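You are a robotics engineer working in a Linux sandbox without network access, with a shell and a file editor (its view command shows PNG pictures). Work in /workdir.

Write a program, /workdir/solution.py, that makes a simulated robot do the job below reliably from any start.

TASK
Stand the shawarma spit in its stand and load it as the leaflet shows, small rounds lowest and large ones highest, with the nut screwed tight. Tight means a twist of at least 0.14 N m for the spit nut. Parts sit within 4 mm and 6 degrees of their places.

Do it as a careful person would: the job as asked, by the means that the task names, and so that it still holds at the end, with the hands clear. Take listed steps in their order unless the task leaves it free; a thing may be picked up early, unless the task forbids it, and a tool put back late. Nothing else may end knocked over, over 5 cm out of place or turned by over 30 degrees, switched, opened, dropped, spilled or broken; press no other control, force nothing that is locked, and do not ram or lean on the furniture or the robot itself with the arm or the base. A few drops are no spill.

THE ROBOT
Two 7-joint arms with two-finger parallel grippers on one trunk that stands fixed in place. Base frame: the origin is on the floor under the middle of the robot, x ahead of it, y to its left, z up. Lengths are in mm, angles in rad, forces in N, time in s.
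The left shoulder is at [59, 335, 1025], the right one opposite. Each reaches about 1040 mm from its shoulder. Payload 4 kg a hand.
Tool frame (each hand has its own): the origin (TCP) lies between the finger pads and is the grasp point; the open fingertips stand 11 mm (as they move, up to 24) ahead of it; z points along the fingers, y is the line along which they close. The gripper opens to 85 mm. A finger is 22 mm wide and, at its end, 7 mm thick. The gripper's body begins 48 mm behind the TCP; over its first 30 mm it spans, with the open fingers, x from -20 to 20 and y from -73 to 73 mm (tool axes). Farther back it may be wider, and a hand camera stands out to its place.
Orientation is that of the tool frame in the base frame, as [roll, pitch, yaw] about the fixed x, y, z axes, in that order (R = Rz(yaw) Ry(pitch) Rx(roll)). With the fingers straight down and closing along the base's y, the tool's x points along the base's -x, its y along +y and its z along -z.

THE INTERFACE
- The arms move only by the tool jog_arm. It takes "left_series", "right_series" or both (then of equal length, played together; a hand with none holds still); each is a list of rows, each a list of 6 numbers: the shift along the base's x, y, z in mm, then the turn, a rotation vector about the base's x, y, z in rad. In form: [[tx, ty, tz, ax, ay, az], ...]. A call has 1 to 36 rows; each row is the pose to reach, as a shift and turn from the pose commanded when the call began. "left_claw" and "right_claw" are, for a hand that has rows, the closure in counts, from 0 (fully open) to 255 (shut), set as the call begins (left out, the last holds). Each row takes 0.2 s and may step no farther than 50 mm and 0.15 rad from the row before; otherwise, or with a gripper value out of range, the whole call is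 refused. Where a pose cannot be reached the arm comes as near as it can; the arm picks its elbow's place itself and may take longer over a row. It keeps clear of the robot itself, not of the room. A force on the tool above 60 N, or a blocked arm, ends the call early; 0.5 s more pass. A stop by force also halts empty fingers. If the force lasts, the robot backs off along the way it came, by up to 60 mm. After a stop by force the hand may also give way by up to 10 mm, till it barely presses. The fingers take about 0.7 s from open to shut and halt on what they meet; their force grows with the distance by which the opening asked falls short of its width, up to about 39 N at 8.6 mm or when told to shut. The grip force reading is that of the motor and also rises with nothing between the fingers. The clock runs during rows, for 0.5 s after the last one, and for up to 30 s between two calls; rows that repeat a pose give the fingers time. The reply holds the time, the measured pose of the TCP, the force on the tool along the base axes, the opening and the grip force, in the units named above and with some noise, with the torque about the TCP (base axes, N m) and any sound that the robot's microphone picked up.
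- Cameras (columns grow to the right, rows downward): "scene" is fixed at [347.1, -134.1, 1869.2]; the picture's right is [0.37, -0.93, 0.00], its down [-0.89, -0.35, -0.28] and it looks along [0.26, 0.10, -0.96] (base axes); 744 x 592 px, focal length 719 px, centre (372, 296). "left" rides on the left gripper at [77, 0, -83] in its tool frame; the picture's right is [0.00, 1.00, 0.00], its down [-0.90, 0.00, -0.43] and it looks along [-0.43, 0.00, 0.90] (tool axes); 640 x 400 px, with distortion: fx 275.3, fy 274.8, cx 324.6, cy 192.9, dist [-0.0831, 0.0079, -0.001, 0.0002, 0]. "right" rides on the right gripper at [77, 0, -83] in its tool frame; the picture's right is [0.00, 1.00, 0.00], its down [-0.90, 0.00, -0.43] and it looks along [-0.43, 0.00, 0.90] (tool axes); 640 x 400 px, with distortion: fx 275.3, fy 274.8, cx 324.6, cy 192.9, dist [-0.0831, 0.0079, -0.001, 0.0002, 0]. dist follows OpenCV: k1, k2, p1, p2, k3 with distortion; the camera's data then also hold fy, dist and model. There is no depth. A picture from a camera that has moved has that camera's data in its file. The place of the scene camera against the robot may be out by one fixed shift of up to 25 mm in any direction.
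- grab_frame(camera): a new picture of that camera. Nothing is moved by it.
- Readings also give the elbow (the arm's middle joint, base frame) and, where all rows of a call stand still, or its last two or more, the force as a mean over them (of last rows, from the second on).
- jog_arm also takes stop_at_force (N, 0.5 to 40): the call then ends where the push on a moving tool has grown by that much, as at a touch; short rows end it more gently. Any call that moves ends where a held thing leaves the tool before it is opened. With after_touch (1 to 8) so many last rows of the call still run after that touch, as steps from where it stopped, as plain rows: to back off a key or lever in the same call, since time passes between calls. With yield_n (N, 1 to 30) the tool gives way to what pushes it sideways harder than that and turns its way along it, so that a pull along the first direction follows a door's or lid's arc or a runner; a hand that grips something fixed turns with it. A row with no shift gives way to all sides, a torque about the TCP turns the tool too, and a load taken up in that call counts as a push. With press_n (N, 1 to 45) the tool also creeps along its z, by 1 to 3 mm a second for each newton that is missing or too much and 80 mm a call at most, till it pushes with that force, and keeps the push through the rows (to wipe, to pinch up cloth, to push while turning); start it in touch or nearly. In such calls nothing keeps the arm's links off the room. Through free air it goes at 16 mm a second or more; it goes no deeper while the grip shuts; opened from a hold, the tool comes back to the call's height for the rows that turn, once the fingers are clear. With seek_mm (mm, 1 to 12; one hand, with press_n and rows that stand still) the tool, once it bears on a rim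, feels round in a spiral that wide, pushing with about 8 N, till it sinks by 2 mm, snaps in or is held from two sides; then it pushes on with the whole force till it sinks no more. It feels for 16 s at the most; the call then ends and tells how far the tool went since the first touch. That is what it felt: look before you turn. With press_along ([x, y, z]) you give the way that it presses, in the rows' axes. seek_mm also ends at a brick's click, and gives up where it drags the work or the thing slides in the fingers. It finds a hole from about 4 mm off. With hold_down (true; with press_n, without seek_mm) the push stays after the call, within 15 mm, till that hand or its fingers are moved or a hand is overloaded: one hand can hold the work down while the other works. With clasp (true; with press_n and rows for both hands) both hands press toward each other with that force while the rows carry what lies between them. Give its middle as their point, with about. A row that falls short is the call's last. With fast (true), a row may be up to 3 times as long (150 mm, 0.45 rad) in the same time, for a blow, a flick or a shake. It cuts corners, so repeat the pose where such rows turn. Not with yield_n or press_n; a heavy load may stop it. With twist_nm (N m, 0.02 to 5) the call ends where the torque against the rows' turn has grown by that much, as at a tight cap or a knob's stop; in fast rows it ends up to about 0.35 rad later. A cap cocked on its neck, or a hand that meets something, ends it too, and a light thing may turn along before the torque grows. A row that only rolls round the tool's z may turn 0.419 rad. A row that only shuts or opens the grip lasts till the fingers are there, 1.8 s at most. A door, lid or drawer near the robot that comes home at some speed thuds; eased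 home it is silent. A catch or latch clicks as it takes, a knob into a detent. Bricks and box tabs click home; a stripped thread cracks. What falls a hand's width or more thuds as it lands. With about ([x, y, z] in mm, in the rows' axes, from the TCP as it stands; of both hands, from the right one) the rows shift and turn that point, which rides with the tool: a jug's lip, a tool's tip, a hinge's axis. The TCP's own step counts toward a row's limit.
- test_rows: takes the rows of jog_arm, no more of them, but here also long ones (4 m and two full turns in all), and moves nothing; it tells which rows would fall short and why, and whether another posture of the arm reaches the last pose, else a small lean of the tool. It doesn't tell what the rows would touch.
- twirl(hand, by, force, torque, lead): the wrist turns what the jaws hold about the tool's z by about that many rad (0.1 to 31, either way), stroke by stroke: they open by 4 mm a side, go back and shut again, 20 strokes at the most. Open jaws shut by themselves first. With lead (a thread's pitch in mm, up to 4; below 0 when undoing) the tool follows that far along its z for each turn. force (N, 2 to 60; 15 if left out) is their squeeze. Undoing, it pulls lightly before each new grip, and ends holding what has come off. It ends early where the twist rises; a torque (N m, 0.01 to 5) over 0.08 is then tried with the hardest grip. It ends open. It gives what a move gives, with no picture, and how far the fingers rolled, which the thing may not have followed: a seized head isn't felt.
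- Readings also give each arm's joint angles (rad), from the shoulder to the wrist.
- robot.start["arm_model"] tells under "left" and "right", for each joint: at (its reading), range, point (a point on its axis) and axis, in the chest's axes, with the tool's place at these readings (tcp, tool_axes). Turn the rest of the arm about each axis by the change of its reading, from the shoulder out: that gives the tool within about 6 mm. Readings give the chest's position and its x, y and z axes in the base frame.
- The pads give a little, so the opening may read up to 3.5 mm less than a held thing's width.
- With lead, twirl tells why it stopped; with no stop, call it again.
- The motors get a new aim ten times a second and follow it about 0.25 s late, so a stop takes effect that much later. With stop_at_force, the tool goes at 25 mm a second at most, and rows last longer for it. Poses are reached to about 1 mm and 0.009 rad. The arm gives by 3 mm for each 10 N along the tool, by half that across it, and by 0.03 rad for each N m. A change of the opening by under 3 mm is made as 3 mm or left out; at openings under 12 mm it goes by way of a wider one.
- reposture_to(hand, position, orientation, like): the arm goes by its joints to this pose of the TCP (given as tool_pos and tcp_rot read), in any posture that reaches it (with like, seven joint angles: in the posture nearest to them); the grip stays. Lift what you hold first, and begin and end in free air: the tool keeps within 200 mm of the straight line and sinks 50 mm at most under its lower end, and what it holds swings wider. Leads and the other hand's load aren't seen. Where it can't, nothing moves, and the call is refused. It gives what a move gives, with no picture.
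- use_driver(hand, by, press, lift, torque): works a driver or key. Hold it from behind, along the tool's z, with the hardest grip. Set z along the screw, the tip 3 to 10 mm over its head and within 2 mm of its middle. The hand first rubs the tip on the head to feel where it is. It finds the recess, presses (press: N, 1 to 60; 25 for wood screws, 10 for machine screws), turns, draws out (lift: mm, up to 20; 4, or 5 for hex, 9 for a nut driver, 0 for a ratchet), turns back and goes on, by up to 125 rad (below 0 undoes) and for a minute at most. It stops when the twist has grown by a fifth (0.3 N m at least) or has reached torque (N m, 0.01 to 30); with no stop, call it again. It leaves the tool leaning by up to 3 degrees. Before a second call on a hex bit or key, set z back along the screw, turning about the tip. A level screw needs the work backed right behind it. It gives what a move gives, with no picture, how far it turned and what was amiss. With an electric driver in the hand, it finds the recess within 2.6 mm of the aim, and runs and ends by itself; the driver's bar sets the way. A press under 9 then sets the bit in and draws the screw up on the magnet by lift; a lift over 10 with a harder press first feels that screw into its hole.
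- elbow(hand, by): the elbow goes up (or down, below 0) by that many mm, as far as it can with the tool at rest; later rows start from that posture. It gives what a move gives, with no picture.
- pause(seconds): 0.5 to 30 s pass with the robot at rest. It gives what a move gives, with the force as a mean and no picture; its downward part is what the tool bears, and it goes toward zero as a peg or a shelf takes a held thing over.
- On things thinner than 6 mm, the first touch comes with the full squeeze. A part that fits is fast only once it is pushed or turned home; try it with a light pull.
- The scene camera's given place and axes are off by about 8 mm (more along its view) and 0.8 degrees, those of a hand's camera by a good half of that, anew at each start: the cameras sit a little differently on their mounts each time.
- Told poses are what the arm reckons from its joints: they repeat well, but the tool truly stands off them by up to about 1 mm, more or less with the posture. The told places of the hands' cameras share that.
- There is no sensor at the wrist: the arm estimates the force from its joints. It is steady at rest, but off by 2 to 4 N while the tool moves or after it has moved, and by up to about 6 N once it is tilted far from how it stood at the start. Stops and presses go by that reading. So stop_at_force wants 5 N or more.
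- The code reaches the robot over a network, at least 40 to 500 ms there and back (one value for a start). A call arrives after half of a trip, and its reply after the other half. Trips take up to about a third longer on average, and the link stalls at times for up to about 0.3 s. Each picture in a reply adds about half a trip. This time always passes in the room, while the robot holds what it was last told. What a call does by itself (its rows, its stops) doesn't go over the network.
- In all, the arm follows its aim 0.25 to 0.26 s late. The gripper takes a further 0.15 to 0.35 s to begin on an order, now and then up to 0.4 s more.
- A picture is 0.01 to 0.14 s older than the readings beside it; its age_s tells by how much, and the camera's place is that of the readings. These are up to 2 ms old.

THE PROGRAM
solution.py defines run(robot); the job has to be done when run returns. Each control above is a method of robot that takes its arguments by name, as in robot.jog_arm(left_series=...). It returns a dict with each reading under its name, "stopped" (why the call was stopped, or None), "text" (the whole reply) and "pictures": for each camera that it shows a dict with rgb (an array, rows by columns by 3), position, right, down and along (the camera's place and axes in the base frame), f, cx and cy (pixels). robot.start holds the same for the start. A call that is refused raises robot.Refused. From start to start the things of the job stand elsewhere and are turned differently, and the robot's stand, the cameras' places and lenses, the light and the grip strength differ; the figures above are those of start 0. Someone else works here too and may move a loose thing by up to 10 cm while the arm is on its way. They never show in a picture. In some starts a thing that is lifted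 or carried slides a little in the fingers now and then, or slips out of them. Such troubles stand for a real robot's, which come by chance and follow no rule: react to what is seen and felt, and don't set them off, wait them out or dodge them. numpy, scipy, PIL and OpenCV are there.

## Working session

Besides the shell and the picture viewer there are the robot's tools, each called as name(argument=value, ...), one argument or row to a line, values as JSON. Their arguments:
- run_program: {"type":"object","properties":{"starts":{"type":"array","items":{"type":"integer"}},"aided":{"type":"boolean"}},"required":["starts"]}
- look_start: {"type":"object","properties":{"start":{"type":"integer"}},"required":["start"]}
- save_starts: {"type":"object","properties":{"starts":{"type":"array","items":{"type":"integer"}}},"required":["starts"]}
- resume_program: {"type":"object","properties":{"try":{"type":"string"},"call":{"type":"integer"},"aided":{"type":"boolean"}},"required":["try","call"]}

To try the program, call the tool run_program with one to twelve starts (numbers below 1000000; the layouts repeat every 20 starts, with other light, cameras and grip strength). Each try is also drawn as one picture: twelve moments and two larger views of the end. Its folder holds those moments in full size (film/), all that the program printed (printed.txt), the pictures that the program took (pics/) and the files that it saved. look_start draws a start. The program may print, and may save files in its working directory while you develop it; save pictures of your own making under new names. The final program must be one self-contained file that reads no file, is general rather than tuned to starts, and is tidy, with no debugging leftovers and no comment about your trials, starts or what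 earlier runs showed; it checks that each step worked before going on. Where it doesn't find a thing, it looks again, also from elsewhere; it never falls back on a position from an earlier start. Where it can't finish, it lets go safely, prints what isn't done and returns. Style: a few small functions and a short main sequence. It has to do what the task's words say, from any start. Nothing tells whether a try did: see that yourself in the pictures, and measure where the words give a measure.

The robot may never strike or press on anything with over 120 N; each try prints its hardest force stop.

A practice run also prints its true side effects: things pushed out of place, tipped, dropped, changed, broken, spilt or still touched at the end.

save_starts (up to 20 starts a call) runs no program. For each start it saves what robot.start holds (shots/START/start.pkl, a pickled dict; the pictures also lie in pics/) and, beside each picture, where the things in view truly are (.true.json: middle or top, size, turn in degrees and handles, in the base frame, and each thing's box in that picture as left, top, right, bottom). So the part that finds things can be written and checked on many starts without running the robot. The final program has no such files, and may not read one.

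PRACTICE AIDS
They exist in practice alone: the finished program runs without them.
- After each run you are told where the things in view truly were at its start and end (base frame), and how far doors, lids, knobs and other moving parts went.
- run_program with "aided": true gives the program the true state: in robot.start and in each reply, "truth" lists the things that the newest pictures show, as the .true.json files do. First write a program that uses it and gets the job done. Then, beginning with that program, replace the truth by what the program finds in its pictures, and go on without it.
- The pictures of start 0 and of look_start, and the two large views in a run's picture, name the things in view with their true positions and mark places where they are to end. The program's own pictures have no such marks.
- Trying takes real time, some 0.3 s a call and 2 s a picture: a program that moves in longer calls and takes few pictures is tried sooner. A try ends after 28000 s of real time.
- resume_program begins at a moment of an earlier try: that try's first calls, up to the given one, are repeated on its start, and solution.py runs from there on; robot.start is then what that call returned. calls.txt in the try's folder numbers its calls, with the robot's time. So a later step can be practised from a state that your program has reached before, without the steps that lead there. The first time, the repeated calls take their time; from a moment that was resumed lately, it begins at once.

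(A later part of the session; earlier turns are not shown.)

```bash
cd /workdir; cat src/p1.py src/p2.py
```

```text
"""Stand the shawarma spit in its stand and load it as the leaflet shows.

Lengths are in mm and directions in degrees. The pose of a thing is two rows: its middle and its axis.
Things are found by matching their outlines to the pictures of the two hand cameras.
"""
import collections
import contextlib
import copy
import itertools

import cv2
import numpy as np
from scipy.optimize import least_squares
from scipy.spatial.transform import Rotation

AXES = np.eye(3)
FLAT, UP = AXES[:2], AXES[2]


class Mishap(Exception):
    """Something did not go as it should."""


def require(condition, complaint):
    if not condition:
        raise Mishap(complaint)


# ---------------------------------------------------------------- geometry

def dot(a, b):
    return np.einsum('...i,...i', a, b)


def unit(v):
    return v / (np.sqrt(dot(v, v))[..., None] + 1e-12)


def heading(azimuth):
    a = np.radians(azimuth)
    return np.stack([np.cos(a), np.sin(a), 0 * a], -1)


def turn(vector):
    return Rotation.from_rotvec(vector).as_matrix()


def aligning(a, b):
    """The shortest turn that takes the direction a to b."""
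    return turn(unit(np.cross(a, b)) * np.arccos(np.clip(a @ b, -1, 1)))


def posed(middle, axis=UP):
    return np.stack(np.broadcast_arrays(middle, axis), -2).astype(float)


def leeway(shifts, tilts=()):
    """The ways in which a pose may stray, from vectors for its middle and vectors for its axis."""
    return np.array([[shift, 0 * UP] for shift in shifts] + [[0 * UP, tilt] for tilt in tilts], float)


def strayed(poses, amounts, spread):
    poses = poses + np.tensordot(amounts, spread, 1)
    return posed(poses[..., 0, :], unit(poses[..., 1, :]))


def spokes(axis, count):
    """Unit vectors all round an axis."""
    first = unit(np.cross(axis, [0.8, 0.1, 0.6]))
    angle = np.linspace(0, 2 * np.pi, count, endpoint=False)[:, None]
    return np.cos(angle) * first + np.sin(angle) * np.cross(axis, first)


def grid(low, high, step):
    lines = [np.arange(a, b + step / 2, step) for a, b in zip(low, high)]
    return np.stack(np.meshgrid(*lines, indexing='ij'), -1).reshape(-1, 3)


def clearance(points, bodies):
    """How far points lie outside the nearest of some cylinders, each given as (radius, height, pose)."""
    least = np.full(points.shape[:-1], np.inf)
    for radius, height, (middle, axis) in bodies:
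        along = (points - middle) @ axis
        across = np.sqrt(abs(dot(points - middle, points - middle) - along ** 2))
        least = np.minimum(least, np.maximum(abs(along) - height / 2, across - radius))
    return least


# ---------------------------------------------------------------- shapes
# edges(poses, eye) gives points on the edges that show from the eye, and the edges' directions there.

class Part:
    """A turned body with a hole along its axis; the profile lists (radius, height) of its rings."""

    def __init__(self, name, profile, hole, tint, squeeze=0):
        self.name, self.profile, self.hole, self.tint, self.squeeze = name, np.array(profile, float), hole, tint, squeeze
        self.radius, self.height = self.profile[:, 0].max(), np.ptp(self.profile[:, 1])

    def edges(self, poses, eye, count=24):
        middle, axis = poses[..., :1, :], poses[..., 1:, :]
        out = spokes(axis, count)
        sight = unit(eye - middle - self.radius * out)
        face, flank = dot(axis, sight), dot(out, sight)
        normal = np.stack([abs(face), -np.sign(face) * flank], -1)
        ring = self.profile[(normal @ self.profile.T).argmax(-1)]
        return (middle + ring[..., :1] * out + ring[..., 1:] * axis,
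                np.cross(normal[..., :1] * out + normal[..., 1:] * axis, sight))

    def details(self, poses, eye, count=48):
        """The outline and the mouth of the hole."""
        middle, axis = poses[..., :1, :], poses[..., 1:, :]
        points, along = self.edges(poses, eye, count)
        out = spokes(axis, count // 2)
        mouth = middle + np.sign(dot(eye - middle, axis))[..., None] * axis * self.height / 2 + self.hole * out
        return np.concatenate([points, mouth], -2), np.concatenate([along, np.cross(axis, out)], -2)


class Rod:
    """The sides of a stepped rod; each stretch is (radius, from, to) along its axis."""
    tint = None

    def __init__(self, *stretches):
        self.rings = np.array([(side * radius, height) for radius, low, high in stretches
                               for height in np.linspace(low, high, 8) for side in (-1, 1)])

    def edges(self, poses, eye):
        middle, axis = poses[..., :1, :], poses[..., 1:, :]
        points = middle + self.rings[:, :1] * unit(np.cross(axis, eye - middle)) + self.rings[:, 1:] * axis
        return points, np.broadcast_to(axis, points.shape)

    details = edges


class Square:
    """A level square; its axis runs along a side."""
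    tint = None

    def __init__(self, side):
        self.side = side

    def edges(self, poses, eye):
        middle, axis = poses[..., :1, :], poses[..., 1:, :]
        along = np.concatenate([axis, np.cross(UP, axis), -axis, np.cross(axis, UP)], -2).repeat(8, -2)
        offset = np.tile(np.linspace(-0.38, 0.38, 8), 4)[:, None]
        return middle + self.side * (np.cross(along, UP) / 2 + offset * along), along

    details = edges


class Pads:
    """The edges of the open fingers' pads, in the tool frame."""
    tint = None
    lines = np.array([[(11, 44, -24), (11, 44, 4)], [(11, 49, -24), (11, 49, 4)], [(-11, 42.6, -24), (-11, 42.6, 2)],
                      [(-5, 42.6, 10.5), (5, 42.6, 10.5)], [(11, 44.6, -27), (11, 48, -27)], [(11, 43, 7), (11, 48, 7)]])

    def edges(self, poses, eye):
        start, end = np.r_[self.lines, self.lines * [1, -1, 1]].swapaxes(0, 1)
        points = poses[..., :1, :] + np.linspace(start, end, 5).reshape(-1, 3)
        return points, np.broadcast_to(np.tile(unit(end - start), (5, 1)), points.shape)

    details = edges


def slab(radius, height, bevel):
    return [(radius - bevel * k, side * (height / 2 - bevel * (1 - k))) for side in (-1, 1) for k in (0, 1)]


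CHICKEN, CREAM, STEEL, TEAL = (0.48, -0.46), (0.13, -0.14), (0.04, -0.05), (-0.32, 0.14)  # log red and blue over green
PLATE = Part('foot plate', slab(41, 6, 0.5), 6.5, STEEL)
SMALL = Part('small round', slab(42.5, 14, 2.5), 6.5, CHICKEN, 10)
FAT = Part('fat round', slab(47.5, 14, 2.5), 6.5, CREAM, 10.5)
MEDIUM = Part('medium round', slab(52.5, 14, 2.5), 6.5, CHICKEN, 10)
LARGE = Part('large round', slab(62.5, 14, 2.5), 6.5, CHICKEN, 9)
ONION = Part('onion half', [(26.5, -10), (27, -3), (25.5, 1), (22, 5), (17, 8), (10, 10)], 7, (0.55, 0.08), 49)
TOMATO = Part('tomato', [(12, -17), (19, -13.5), (24, -8), (26.5, -2.5), (26.5, 2.5), (24, 8), (19, 13.5), (12, 17)],
              7, (0.92, -0.33), 48.5)
COLLAR = Part('top collar', slab(17.5, 12, 0.5), 6.7, STEEL)
NUT = Part('spit nut', slab(13.3, 15, 1), 4.2, (0.22, -0.85))
ROUNDS = [PLATE, SMALL, SMALL, FAT, MEDIUM, MEDIUM, MEDIUM, FAT, LARGE, LARGE, LARGE]  # in the leaflet's order
TOPS = [ONION, TOMATO, COLLAR, NUT]

ASKEW = {PLATE: Part(PLATE.name, PLATE.profile, PLATE.hole, None)}  # steel that lies askew mirrors its neighbours' colour
RIM, SOCKET, HOLDER = Part('rim of the tray', [(85.5, 0)], 84, STEEL), Square(32), Square(54)
FLANGE = Part('flange of the spit', slab(13, 6, 0.5), 5, None)  # the pose of the spit is that of its flange
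SHOULDER, TIP = 217, 231  # heights on the spit
SHAFT = Rod((5, 20, 110), (5, 120, 210))


# ---------------------------------------------------------------- pictures

CAMERA = np.array([77.0, 0.0, -83.0])  # the hand camera in the tool frame
CAMERA_AXES = np.array([[0, 1, 0], [-0.903, 0, -0.43], [-0.43, 0, 0.903]])
MOUNT = np.outer([1, 0, 0], -CAMERA_AXES @ CAMERA)


class View:
    """A picture with the place and the lens of its camera."""

    def __init__(self, picture, tool, mount, grey):
        u, _, vt = np.linalg.svd(np.array([picture['right'], picture['down'], picture['along']], float))
        self.picture, self.tool, self.told_axes = picture, tool, u @ vt
        self.lens = np.array([[picture['f'], 0, picture['cx']], [0, picture['fy'], picture['cy']], [0, 0, 1]], float)
        self.dist = np.array(picture['dist'], float)
        self.remount(mount)
        self.rgb, self.grey = picture['rgb'], grey
        self.smooth = cv2.GaussianBlur(self.rgb.astype(np.float32), (0, 0), 0.7)
        self.dark = 0.45 * np.median(self.smooth.max(-1))
        dy, dx = np.gradient(self.smooth, axis=(0, 1))
        flow = cv2.GaussianBlur(np.dstack([dot(dx, dx) - dot(dy, dy), 2 * dot(dx, dy), dot(dx, dx) + dot(dy, dy)]), (0, 0), 1.2)
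        self.contours = flow[..., :2] / (flow[..., 2:] + 60)  # cosine and sine of twice the gradient's angle

    def remount(self, mount):
        """Place the camera; mount holds the TCP in its frame, the error of its axes and the error of its arm."""
        self.axes = turn(mount[1]).T @ self.told_axes
        self.eye = self.tool - mount[0] @ self.axes + mount[2]

    def project(self, points):
        local = (points - self.eye) @ self.axes.T
        x, y = (np.clip(local[..., k] / np.maximum(local[..., 2], 1), -2, 2) for k in (0, 1))
        k1, k2, p1, p2, k3 = self.dist
        r = x * x + y * y
        gain = 1 + r * (k1 + r * (k2 + r * k3)) + 2 * (p1 * y + p2 * x)
        return np.stack([x * gain + p2 * r, y * gain + p1 * r], -1) * self.lens.diagonal()[:2] + self.lens[:2, 2]

    def trace(self, points, along):
        """Where edges lie in the picture, and the way across them."""
        pixels = self.project(points)
        return pixels, unit(self.project(points + 0.5 * along) - pixels)[..., ::-1] * [1, -1]

    def holds(self, pixels):
        return ((pixels > 2) & (pixels < np.array(self.rgb.shape[1::-1]) - 3)).all(-1)

    def tints(self, points):
        """The tint at points, regardless of brightness, and their colour."""
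        colour = sample(self.smooth, self.project(points))
        return np.log((colour[..., ::2] + 8) / (colour[..., 1:2] + 8)) - self.grey, colour

    def likeness(self, tint, points):
        """How well points match a tint; glare may be anything, and what is dark is the gripper."""
        if tint is None:
            return 1
        seen, colour = self.tints(points)
        miss = seen - np.clip(seen @ tint / np.dot(tint, tint), 0.7, 1.4)[..., None] * np.array(tint)
        match = np.exp(-dot(miss, miss) / (0.1 + 0.12 * np.hypot(*tint)) ** 2)
        return np.maximum(match * (colour[..., 0] + colour[..., 2] > 2 * self.dark), 0.8 * (colour[..., 1] > 240))

    def change(self, earlier, points):
        """How much the colour at points has changed since an earlier view, from 0 to 1."""
        ratio = (self.tints(points)[1] + 20) / (earlier.tints(points)[1] + 20)
        return np.minimum(abs(np.log(ratio)).max(-1) / 0.15, 1)

    def since(self, earlier):
        """This view with those contours faded that an earlier one from the same place had too."""
        view = copy.copy(self)
        view.contours = self.contours - 0.85 * earlier.contours
        return view


def sample(image, pixels):
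    return cv2.remap(image, pixels.astype(np.float32), None, cv2.INTER_LINEAR, borderMode=cv2.BORDER_REPLICATE)


def evidence(shape, poses, view):
    """Per pose, how much of the shape's outline shows in the shape's colour, and how much lies in the picture."""
    points, along = shape.edges(poses, view.eye)
    pixels, across = view.trace(points, along)
    x, y = across[..., 0], across[..., 1]
    match = dot(sample(view.contours, pixels), np.stack([x * x - y * y, 2 * x * y], -1))
    match *= view.likeness(shape.tint, 0.75 * points + 0.25 * poses[:, :1])
    inside = view.holds(pixels)
    return np.stack([(match * inside).mean(-1), inside.mean(-1)], -1)


def ranked(shape, poses, views, keep):
    """The poses that match best, with their scores; poor ones are dropped picture by picture."""
    sums = np.zeros((len(poses), 2))
    for count, view in enumerate(views, 1):
        sums += np.concatenate([evidence(shape, some, view) for some in np.array_split(poses, len(poses) // 2000 + 1)])
        best = np.argsort(-(sums[:, 0] + 0.3) / (sums[:, 1] + 1))[:max(3000, len(poses) // (2 if count > 1 else 1))]
        poses, sums = poses[best], sums[best]
    scores = sums[:, 0] / np.maximum(sums[:, 1], 0.4 * len(views))
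    best = np.argsort(-scores)[:keep]
    return poses[best], scores[best]


def search(shape, guesses, views, spread):
    """The best pose near any of the guesses, and its score; the rows of spread are the ways in which it may stray."""
    random = np.random.default_rng(0)
    poses, scores = ranked(shape, guesses, views, 40)
    for scale in (1, 0.6, 0.3):
        strays = strayed(poses, scale * random.normal(size=(15, len(poses), len(spread))), spread)
        poses, scores = ranked(shape, np.concatenate([poses, *strays]), views, 40)
    return fit(shape, poses[0], views, spread), scores[0]


def nearest_edges(view, pixels, across, reach):
    """The colour steps next to the given pixels, and how much each is to be trusted."""
    steps = np.arange(-reach - 1, reach + 1.01, 0.25)
    line = sample(view.smooth, pixels[:, None] + steps[:, None] * across[:, None])
    slope, steps = np.linalg.norm(line[:, 4:] - line[:, :-4], axis=-1), steps[2:-2]
    peak = np.pad((slope[:, 1:-1] >= slope[:, 2:]) & (slope[:, 1:-1] >= slope[:, :-2]), ((0, 0), (1, 1)))
    best = (peak * np.sqrt(slope) * np.exp(-(steps / reach) ** 2)).argmax(1)
    trust = (peak * slope ** 2 / (slope ** 2 + 64))[np.arange(len(best)), best] * view.holds(pixels)
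    return pixels + steps[best, None] * across, trust


def fit(shape, guess, views, spread):
    """Settle a pose on the edges that lie next to its own."""
    def misses(change, found):
        gaps = [trust * dot(view.project(shape.details(strayed(guess, change, spread), view.eye)[0]) - pixels, across)
                for view, across, pixels, trust in found]
        return np.concatenate(gaps + [0.3 * change])

    change = np.zeros(len(spread))
    for reach in (4, 3, 2):
        traces = [(view, *view.trace(*shape.details(strayed(guess, change, spread), view.eye))) for view in views]
        found = [(view, across, *nearest_edges(view, pixels, across, reach)) for view, pixels, across in traces]
        change = least_squares(misses, change, loss='cauchy', f_scale=reach / 4, max_nfev=10, args=(found,)).x
    return strayed(guess, change, spread)


def ray_gaps(a, b, rays_a, rays_b):
    """For pairs of rays from two views: by how many pixels they miss each other, and where they meet."""
    rays_a, rays_b, base = rays_a @ a.axes, rays_b @ b.axes, b.eye - a.eye
    normal = np.cross(rays_a, rays_b)
    far_a, far_b = (dot(np.cross(base, rays), normal) / (dot(normal, normal) + 1e-12) for rays in (rays_b, rays_a))
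    return a.lens[0, 0] * (unit(normal) @ base) / np.hypot(far_a, far_b), a.eye + far_a[:, None] * rays_a, np.minimum(far_a, far_b)


def shared_marks(views):
    """For each two views, the rays to the marks that both show."""
    sift, marks = cv2.SIFT_create(1500, contrastThreshold=0.015, enable_precise_upscale=True), []
    for view in views:
        spots, looks = sift.detectAndCompute(cv2.cvtColor(view.rgb, cv2.COLOR_RGB2GRAY), None)
        flat = cv2.undistortPointsIter(np.array([[spot.pt] for spot in spots]), view.lens, view.dist, None, None, (3, 30, 1e-9))
        marks.append((view, unit(np.c_[flat[:, 0], np.ones(len(flat))]), looks))
    for (a, rays_a, looks_a), (b, rays_b, looks_b) in itertools.combinations(marks, 2):
        pairs = [(p.queryIdx, p.trainIdx) for p, q in cv2.BFMatcher().knnMatch(looks_a, looks_b, 2) if p.distance < 0.7 * q.distance]
        i, j = np.array(pairs, int).reshape(-1, 2).T
        gap, _, far = ray_gaps(a, b, rays_a[i], rays_b[j])
        good = (abs(gap) < 12) & (far > 140) & (far < 900)
        yield a, b, rays_a[i[good]], rays_b[j[good]]


def seen_tcp(views):
    """Where the TCP lies in the frame of a camera, told from the fingers that show in all of its views."""
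    picture = dict(views[0].picture, rgb=np.median([view.rgb for view in views], 0), **dict(zip(('right', 'down', 'along'), CAMERA_AXES)))
    guesses = around(posed(0 * UP), (16, 16, 26), 1.6, CAMERA_AXES)
    return CAMERA_AXES @ (find('gripper', Pads(), guesses, [View(picture, 0 * UP, MOUNT, 0)], leeway(AXES))[0] - CAMERA)


def calibrate(left, right):
    """Find how the two cameras sit on their mounts; also gives the places of the marks that they saw."""
    shared, tcps = list(shared_marks(left + right)), [seen_tcp(left), seen_tcp(right)]

    def mounts(errors):
        return np.stack([tcps, 0.008 * errors[:6].reshape(2, 3), np.outer([0.6, -0.6], errors[6:])], 1)

    def gaps(errors):
        for views, mount in zip((left, right), mounts(errors)):
            for view in views:
                view.remount(mount)
        return np.concatenate([ray_gaps(*pair)[0] for pair in shared])

    errors = np.zeros(9)
    for scale in (2, 0.3):
        errors = least_squares(lambda e: np.r_[gaps(e), np.tile(0.1 * e, 16)], errors, loss='cauchy', f_scale=scale).x
    agree = abs(gaps(errors)) < 0.5
    return mounts(errors), np.concatenate([ray_gaps(*pair)[1] for pair in shared])[agree]


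# ---------------------------------------------------------------- finding the things

WORKTOP = np.array([[380.0, -540.0], [860.0, 540.0]])  # the corners of what the hands look over


def worktop(height, step):
    return grid((*WORKTOP[0], height), (*WORKTOP[1], height), step)


def around(pose, reach, step, axes=AXES):
    """Poses like this one within a box; reach is counted along the rows of axes."""
    return posed(pose[0] + grid(-np.array(reach), reach, step) @ axes, pose[1])


def clear_of(poses, other, distance):
    return poses[np.linalg.norm(poses[:, 0, :2] - other[0, :2], axis=1) > distance]


def find(name, shape, guesses, views, spread, least=0.3):
    pose, score = search(shape, guesses, views, spread)
    require(score > least, f'the {name} is not to be seen')
    return pose


def find_square(name, shape, middle, views):
    guesses = np.concatenate([around(posed(middle, heading(yaw)), (4, 4, 2), 2) for yaw in range(-45, 45, 4)])
    return find(name, shape, guesses, views, leeway(AXES, 0.02 * FLAT))


def find_stand(views, marks):
    """The pose of the top of the stand's socket."""
    low = np.percentile(marks[((marks[:, :2] > WORKTOP[0]) & (marks[:, :2] < WORKTOP[1])).all(1), 2], 8)
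    rim = find('tray', RIM, posed(worktop(low + 20, 6)), views, leeway(np.diag([3, 3, 5])))
    return find_square('stand', SOCKET, rim[0] + 15 * UP, views)


def find_spit(bench, places):
    return find('spit', SHAFT, posed(places), bench.views, leeway(2 * FLAT, 0.01 * FLAT))


def rack_places(bench):
    """Poses on the floors of the racks, with their axes along the racks."""
    floor = worktop(bench.table + 6, 4)
    rows = floor.reshape(-1, len(np.unique(floor[:, 1])), 3)
    teal = np.mean([view.likeness(TEAL, rows) * view.holds(view.project(rows)) for view in bench.views], 0) > 0.1
    count, labels = cv2.connectedComponents(cv2.dilate(teal.astype(np.uint8), np.ones((7, 7))))
    for spots in (rows[teal & (labels == label)] for label in range(1, count)):
        if len(spots) > 200:
            a, b, c, _ = np.c_[cv2.boxPoints(cv2.minAreaRect(spots[:, :2].astype(np.float32))), np.full(4, bench.table + 6)]
            short, long = sorted((a - b, c - b), key=np.linalg.norm)
            along, across = np.meshgrid(np.linspace(0, 1, 130), np.linspace(0.25, 0.75, 11))
            yield posed(b + along.reshape(-1, 1) * long + across.reshape(-1, 1) * short, unit(long))


def find_racked(bench, parts):
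    """Those of the parts that stand in the racks, as (part, pose). The best match claims its slot first."""
    matches, found = [], []
    for part in dict.fromkeys(parts):
        poses, scores = ranked(part, bench.racks + [part.radius * UP, 0 * UP], bench.views, 300)
        matches += [(part is PLATE, -score, part, pose) for pose, score in zip(poses, scores) if score > 0.15]
    wanted = list(parts)
    for _, _, part, pose in sorted(matches, key=lambda match: match[:2]):
        if part in wanted and all(abs((pose[0] - other[0]) @ other[1]) > 25 for _, other in found):
            wanted.remove(part)
            found.append((part, fit(part, pose, bench.views, leeway(2 * FLAT))))
    return found


def in_rack(bench, pose):
    """Whether a round stands upright and square in a rack."""
    nearest = bench.racks[np.linalg.norm(bench.racks[:, 0] - pose[0], axis=1).argmin()]
    return abs(pose[1] @ nearest[1]) > 0.999 and np.linalg.norm((pose - nearest)[0, :2]) < 15


def find_parts(bench, parts):
    """Where the parts are, as (part, pose); those that do not show are left out."""
    found = find_racked(bench, [part for part in parts if part in ROUNDS])
    for part in (part for part in parts if part in TOPS):
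        guesses = clear_of(posed(worktop(bench.table + part.height / 2, 4)), bench.holder, 35)
        pose, score = search(part, guesses, bench.views, leeway(2 * FLAT))
        if score > 0.3:
            found.append((part, pose))
    return found


def cylinders(found):
    return [(part.radius, part.height, pose) for part, pose in found]


def obstacles(bench, found):
    """Cylinders around the table, the fittings, the stack and the parts that are found."""
    posts = [(2000, 0, bench.spit), (86, 20, bench.spit), (40, 65 + TIP, bench.spit), (23, 34, bench.holder),
             (LARGE.radius, bench.top - bench.table, bench.spit)] + [(8, 31, pose) for pose in bench.racks[::23]]
    return [(radius, 2 * height, posed(np.r_[pose[0, :2], bench.table])) for radius, height, pose in posts] + cylinders(found)


def new_spots(bench, part, others):
    """The places where the table has most taken on the colour of a round since the first survey."""
    spots = grid((*WORKTOP[0] - [0, 80], bench.table + part.height / 2), (*WORKTOP[1] + [100, 80], bench.table + part.radius + 30), 5)
    rows, votes, counts = spots.reshape(len(np.unique(spots[:, 0])), -1, 3), 0, 1
    for view, first in zip(bench.views, bench.first_views):
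        inside = view.holds(view.project(rows))
        votes, counts = votes + inside * view.change(first, rows) * view.likeness(part.tint, rows), counts + inside
    spots = clear_of(posed(spots[np.argsort(-(votes / counts).ravel())[:60000]]), bench.spit, 45)[:, 0]
    return spots[clearance(spots, obstacles(bench, others)) > 2][:12000]


def possible(bench, part, poses, others):
    """Those poses in which a round rests on the table or on a fitting, and clear of the other parts."""
    poses = clear_of(poses, bench.spit, 45)
    out = part.radius * spokes(poses[:, 1:], 10)
    resting = abs((poses[:, :1] + out)[..., 2].min(1) - bench.table - 21) < 23
    return poses[resting][clearance((poses[:, :1] + 0.85 * out)[resting], cylinders(others)).min(1) > -2]


def find_fallen(bench, part, others):
    """The best match for a round that has come to rest anywhere among the other things, as (score, pose)."""
    shape, random = ASKEW.get(part, part), np.random.default_rng(0)
    spots, spread, matches = new_spots(bench, shape, others), leeway(3 * AXES, 0.07 * AXES), [(0, None)]
    draws = (posed(spots + random.uniform(-2.5, 2.5, spots.shape), unit(random.normal(0, [1, 1, 1.5], spots.shape))) for _ in range(80))
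    guesses = np.concatenate([possible(bench, part, poses, others) for poses in draws])
    for index, arm in enumerate(bench.arms):
        views, near = bench.views[index::2], guesses[arm.sign * guesses[:, 0, 1] > 0]
        if len(near):
            pose, novelty = search(shape, near, [view.since(first) for view, first in zip(views, bench.first_views[index::2])], spread)
            pose, score = search(shape, pose[None], views, spread / 2)
            matches += [(min(novelty, score), pose) for pose in possible(bench, part, pose[None], others)]
    return max(matches, key=lambda match: match[0])


def with_fallen(bench, parts, found):
    """What is found, headed by the next round wherever it has fallen; the poorest match of its kind is in doubt."""
    doubtful = [pose for part, pose in found if part is parts[0]][parts.count(parts[0]) - 1:]
    others = [(part, pose) for part, pose in found if not any(pose is each for each in doubtful)]
    score, pose = find_fallen(bench, parts[0], others)
    return [(parts[0], pose)] + others if score > 0.27 else found


def find_again(bench, arm, part, pose):
    """The pose of a part from close by; it may have been moved on the table, or stand askew."""
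    shape = part if in_rack(bench, pose) else ASKEW.get(part, part)
    if abs(pose[1] @ arm.axes[:, 1]) < 0.5:  # the camera looks at its face
        return find(part.name, shape, clear_of(around(pose, (110, 110, 0), 2.5), bench.holder, 35), [arm.look()], leeway(1.5 * FLAT))
    across = unit(np.cross(arm.axes[:, 2] * [1, 1, 0], pose[1]))
    along = np.cross(pose[1], across)
    spread = leeway([2 * along, 1.5 * pose[1]], [0.04 * across, 0.06 * along])
    guesses = strayed(pose, np.array(list(itertools.product(range(-10, 11), range(-5, 6), range(-3, 4), range(-4, 5)))), spread)
    return find(part.name, shape, guesses, bench.look(), spread, 0.2)


def find_held(bench, arm, part, held):
    """The pose of a part in the tool frame; it may have slid or pivoted between the pads."""
    require(arm.holding, f'the {part.name} slipped out of the fingers')
    frame, pose = arm.axes.T, arm.absolute(held)
    if part in ROUNDS:
        guesses, views, spread = around(pose, (42, 0, 30), 1.5, frame), bench.look(), leeway(frame[::2])
    elif part is NUT:  # the fingers hide it from the other hand
        guesses, views, spread = around(pose, (8, 8, 0), 1), [arm.look()], leeway(FLAT)
    else:
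        guesses, views, spread = around(pose, (15, 0, 15), 1, frame), bench.look(), leeway(frame * [[1], [0.3], [1]], 0.02 * frame[::2])
    return arm.relative(find(part.name, part, guesses, views, spread, 0.2))


def find_held_spit(bench, arm, watcher, held):
    """The pose of the spit in the tool frame; it may have slid down between the pads."""
    pose, frame = arm.absolute(held), np.array([np.cross(UP, arm.axes[:, 1]), arm.axes[:, 1], UP])
    guesses = around(posed(pose[0] - 20 * UP, pose[1]), (4, 0, 26), 1, frame)
    guesses = guesses[guesses[:, 0, 2] > bench.spit[0, 2] + 22]  # lower down, the socket looks much like the flange
    return arm.relative(find('flange', FLANGE, guesses, [watcher.look()], leeway(frame[::2]), 0.15))


def on_stack(bench, part, views):
    """Whether the part shows on top of the stack; the nut stays above it till it is screwed down."""
    seat = posed(np.r_[bench.spit[0, :2], bench.top + part.height / 2])
    pose, score = search(part, around(seat, (3, 3, 18), 1.5), views, leeway(AXES))
    return score > 0.2 and (part is NUT or abs(pose[0, 2] - seat[0, 2]) < 7)
```

```bash
cd /workdir; cat src/p3.py; cat src/dbg.py
```

```text
# ---------------------------------------------------------------- the arms

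# Places of the hand as (x, y outward, z), with its heading inward, its tilt from straight down and its roll.
HOME = (580, 270, 1080), 15, 65
SURVEY = [((560, 270, 1110), 10, 30), ((500, 220, 1110), 20, 40, 55), ((500, 340, 1110), 0, 40, -55),
          ((660, 360, 1090), 10, 20, -55), ((680, 210, 1090), 20, 25, 55), ((640, 420, 1090), 55, 40),
          ((560, 180, 1110), -25, 35)]
WRIST_DOWN, WRIST_UP = (0.1, 0.1, 0.1, 1.7, -0.1, 0.8, 0.1), (0.1, 0.1, 0.1, 2.3, 0.6, -0.45, -0.4)  # joint angles
SHOULDER_JOINT, OPEN = (59, 335, 1025), 85


class Arm:
    """One arm with its gripper and its camera. A stance is a place of the tool with the tool's axes."""

    def __init__(self, robot, side):
        self.robot, self.side, self.sign = robot, side, 1 if side == 'left' else -1
        self.reply, self.mount, self.grey = robot.start, MOUNT, np.zeros(2)
        self.opening, self.way_back = OPEN, []

    def read(self, name):
        return np.array(self.reply[f'{self.side}_{name}'])

    @property
    def place(self):
        return self.read('tool_pos')

    @property
    def axes(self):
        return Rotation.from_euler('xyz', self.read('tcp_rot')).as_matrix()

    @property
    def holding(self):
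        return self.read('gripper_width') > self.opening + 1.3

    def own(self, x, y, z):
        return np.array([x, self.sign * y, z], float)

    def inward(self, angle):
        return heading(-self.sign * angle)

    def leaning(self, inward, tilt, roll=0):
        ahead, sine, cosine = self.inward(inward), np.sin(np.radians(tilt)), np.cos(np.radians(tilt))
        x, z = cosine * ahead + sine * UP, sine * ahead - cosine * UP
        return np.column_stack([x, np.cross(z, x), z]) @ turn(-self.sign * np.radians(roll) * UP)

    def stance(self, place, *angles):
        return self.own(*place), self.leaning(*angles)

    def move(self, *way, step=40, **options):
        """Go through the stances; tells whether the tool came to the last one unhindered."""
        path = [(self.place, self.axes)]
        for place, axes in way:
            start, start_axes = path[-1]
            swing = Rotation.from_matrix(axes @ start_axes.T).as_rotvec()
            count = int(max(np.linalg.norm(place - start) / step, np.linalg.norm(swing) / 0.12)) + 1
            path += [(start + k / count * (place - start), turn(k / count * swing) @ start_axes) for k in range(1, count + 1)]
        for first in range(1, len(path), 36):
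            part = path[first:first + 36]
            rows = [np.r_[place - self.place, Rotation.from_matrix(axes @ self.axes.T).as_rotvec()].tolist() for place, axes in part]
            self.reply = self.robot.jog_arm(**{f'{self.side}_series': rows, f'{self.side}_claw': round(255 - 3 * self.opening)}, **options)
            if self.reply['stopped'] or np.linalg.norm(self.place - part[-1][0]) > 9:
                return False
        return True

    def go(self, *way, **options):
        require(self.move(*way, **options), f'the {self.side} hand did not get where it was to go')

    def shift(self, vector, **options):
        return self.move((self.place + vector, self.axes), **options)

    def settle(self, place, axes, **options):
        """Go to a stance as exactly as the arm can."""
        for _ in range(3):
            self.go((place, axes), step=20, **options)
            if np.linalg.norm((self.place - place)[:2]) < 0.7:
                return

    def grip(self, opening):
        self.opening = float(opening)
        self.shift(0 * UP)

    def carry(self, name, *way, **options):
        """Go on with a thing in the hand, and keep the way back."""
        for stance in way:
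            self.way_back.insert(0, (self.place, self.axes))
            arrived = self.move(stance, **options)
            require(self.holding, f'the {name} slipped out of the fingers')
            require(arrived, f'the way of the {name} is blocked')

    def release(self, opening, back):
        self.way_back = []
        self.grip(min(opening, OPEN))
        self.go((self.place + back, self.axes), step=15)

    def put_back(self):
        """Take what the hand still holds back to where it came from, and let go."""
        if self.holding and self.way_back:
            self.move(*self.way_back[:-1], step=20)
            self.move(self.way_back[-1], step=4, stop_at_force=10)
        if self.holding or self.way_back:
            self.release(self.read('gripper_width') + 12, -45 * self.axes[:, 2])

    def reposture(self, stance, joints):
        """Unwind the arm on its way to a stance; where it finds no way, it tries a little higher."""
        for lift in (0, 15, 30, 45):
            if self.place[2] > 1000 and np.abs(self.read('joint angles') - joints).max() > 0.7:
                with contextlib.suppress(self.robot.Refused):
                    self.reply = self.robot.reposture_to(hand=self.side, position=(stance[0] + lift * UP).tolist(), like=list(joints),
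                                                         orientation=Rotation.from_matrix(stance[1]).as_euler('xyz').tolist())

    def home(self):
        """Rise and go home with the empty hand."""
        home = self.stance(*HOME)
        if np.linalg.norm(self.place - home[0]) > 10:
            self.move((np.r_[self.place[:2], max(self.place[2], 1060)], self.axes), home)
        self.reposture(home, WRIST_UP)

    def look(self):
        return View(self.robot.grab_frame(camera=self.side)['pictures'][self.side], self.place, self.mount, self.grey)

    def survey(self):
        """Pictures of this side of the table from many directions."""
        self.opening = OPEN
        self.reposture(self.stance(*SURVEY[0]), WRIST_DOWN)
        views = []
        for stance in SURVEY:
            self.go(self.stance(*stance))
            views.append(self.look())
        self.go(self.stance(*SURVEY[0]))
        self.reposture(self.stance(*HOME), WRIST_UP)
        return views

    def relative(self, pose):
        """A pose in the tool frame."""
        return posed(pose[0] - self.place, pose[1]) @ self.axes

    def absolute(self, held):
        return held @ self.axes.T + [self.place, 0 * UP]


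class Bench:
    """The two arms and what they know of the table."""

    def __init__(self, robot):
        self.left, self.right = self.arms = Arm(robot, 'left'), Arm(robot, 'right')
        self.first_views, self.views, self.found, self.loaded, self.tried = [], [], [], [], []
        self.table = self.socket = self.holder = self.racks = None

    @property
    def spit(self):
        """The pose of the spit when it stands in the stand."""
        return posed(self.socket[0] + 3 * UP)

    @property
    def top(self):
        return self.socket[0, 2] + 6 + sum(part.height for part in self.loaded)

    def hands_for(self, place):
        """The arm that works on this side, and the one that watches."""
        return self.arms if place[1] > 0 else self.arms[::-1]

    def look(self):
        return [arm.look() for arm in self.arms]

    def survey(self):
        left, right = (arm.survey() for arm in self.arms)
        self.views = [view for pair in zip(left, right) for view in pair]
        return left, right

    def get_bearings(self):
        """Calibrate both cameras on what they see, and find the stand, the spit's holder and the racks."""
        for arm in self.arms:
            arm.go((arm.own(420, 330, 1150), arm.axes))
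        sets = self.survey()
        mounts, marks = calibrate(*sets)
        for arm, views, mount in zip(self.arms, sets, mounts):
            spots = worktop(np.median(marks[:, 2]), 20)[:, None]
            arm.mount = mount
            arm.grey = arm.grey + np.median(np.concatenate([view.tints(spots)[0][view.holds(view.project(spots))] for view in views]), 0)
            for view in views:
                view.grey = arm.grey
        self.first_views, self.socket = self.views, find_stand(self.views, marks)
        self.table = self.socket[0, 2] - 34
        self.holder = find_square('holder', HOLDER, find_spit(self, worktop(self.table + 37, 4))[0] - 33 * UP, self.views)
        self.racks = np.concatenate(list(rack_places(self)))

    def clear_hands(self):
        for arm in self.arms:
            with contextlib.suppress(Mishap):
                arm.put_back()
        for arm in self.arms:
            arm.home()

    def watch(self, arm):
        """Let an arm look down on the spit."""
        axes = arm.leaning(45, 70)
        place = self.spit[0] + (TIP + 227) * UP - 160 * arm.inward(45) - axes @ CAMERA
        if np.linalg.norm(arm.place - place) > 10:
            arm.opening = OPEN
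            arm.home()
            arm.go((place, axes))


# ---- development logging
import pickle, time, traceback, inspect
np.set_printoptions(precision=2, suppress=True, linewidth=220)
_S = dict(f=None, n=0, views=[], truth={}, clock=0, bench=None)
def log(*a):
    if _S['f'] is None: _S['f'] = open('log.txt', 'w')
    __builtins__['print'](*a, file=_S['f'], flush=True) if isinstance(__builtins__, dict) else __builtins__.print(*a, file=_S['f'], flush=True)
_print = print
def print(*a):
    _print(*a); log('PRINT', *a)
def _where(skip=('go', 'move', 'shift', 'settle', 'grip', 'find', 'search', '_search', '_fit', 'call', '_look', 'look', 'carry', 'release', '<listcomp>', '<genexpr>')):
    f = inspect.currentframe().f_back.f_back
    while f and f.f_code.co_name in skip: f = f.f_back
    return f'{f.f_code.co_name}:{f.f_lineno}'
class _Spy:
    def __init__(s, r): s.r = r; s.start = r.start; s.Refused = r.Refused
    def __getattr__(s, name):
        def call(**k):
            _S['n'] += 1
            try: r = getattr(s.r, name)(**k)
            except s.Refused as e: log('REFUSED', name, e); raise
            _S['clock'] = r.get('clock', _S['clock'])
            if r.get('truth'): _S['truth'] = r['truth']
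            if name != 'grab_frame':
                sd = k.get('hand') or ('left' if 'left_series' in k else 'right')
                ex = [l[:110] for l in r['text'].split('\n') if 'heard' in l or 'out of reach' in l]
                log(f"{_S['n']:4d} {r['clock']:6.1f} {name[:3]} {_where():22s} {sd[0]}", np.array(r[sd + '_tool_pos']), 'F', np.array(r[sd + '_wrist_force']).round(0), 'w', r[sd + '_gripper_width'], r[sd + '_grasp_force'],
                    'q', np.array(r[sd + '_joint angles']).round(1), ('STOP ' + r['stopped'][:100]) if r['stopped'] else '', *ex)
            return r
        return call
_look0, _search0, _run0 = Arm.look, search, run
def _look(self):
    v = _look0(self); v.n = _S['n']
    _S['views'].append(dict(n=_S['n'], side=self.side, tool=self.place, axes=self.axes, opening=self.opening, where=_where(), truth=_S['truth']))
    pickle.dump(dict(views=_S['views'], cal={a.side: (a.mount, a.grey) for a in _S['bench'].arms}), open('views.pkl', 'wb'))
    return v
Arm.look = _look
def _search(shape, guesses, views, spread, *a, **k):
    t = time.time(); pose, score = _search0(shape, guesses, views, spread, *a, **k)
    name = getattr(shape, 'name', type(shape).__name__); note = ''
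    key = 'shawarma' if name in ('Spike', 'Rod') or 'flange' in name else name.split()[-1] if name.split()[0] in ('top', 'spit') else name.split()[0]
    T = sorted([x for x in _S['truth'] if key in x['name']], key=lambda x: np.linalg.norm(np.array(x['centre']) - pose[0]))
    if T: note = f"true {T[0]['centre']} tilt {T[0]['tilt']} err {(pose[0] - T[0]['centre'] + (100 * pose[1] if key == 'shawarma' else 0)).round(1)}"
    if name == 'Spike': note += f' tip {pose[0] + TIP * pose[1]}'
    log(f'     see {_where():18s} {name}', pose[0].round(1), pose[1], f'score {score:.2f}', [getattr(v, 'n', 0) for v in views[:2]], f'{time.time() - t:.1f}s', note)
    return pose, score
search = _search
_init0 = Bench.__init__
def _init(self, robot): _init0(self, robot); _S['bench'] = self
Bench.__init__ = _init
_parts0 = find_parts
def find_parts(*a, **k):
    found = _parts0(*a, **k)
    for e in found: log('     found', e[0].name, e[1][0].round(1), e[1][1])
    return found
_stroke0, _knurls0 = stroke, knurls
def _T(key):
    t = [x for x in _S['truth'] if key in x['name']]
    return (t[0]['centre'], t[0]['yaw'], t[0].get('foot_top_z')) if t else None
def stroke(*a):
    t = _stroke0(*a); log('     twist', round(t, 2), _T('nut'), _T('shaw')); return t
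def knurls(*a):
    r = _knurls0(*a); log('     phase', round(np.degrees(r[1]))); return r
def run(robot):
    try: _run0(_Spy(robot))
    except BaseException: log(traceback.format_exc()); raise
```

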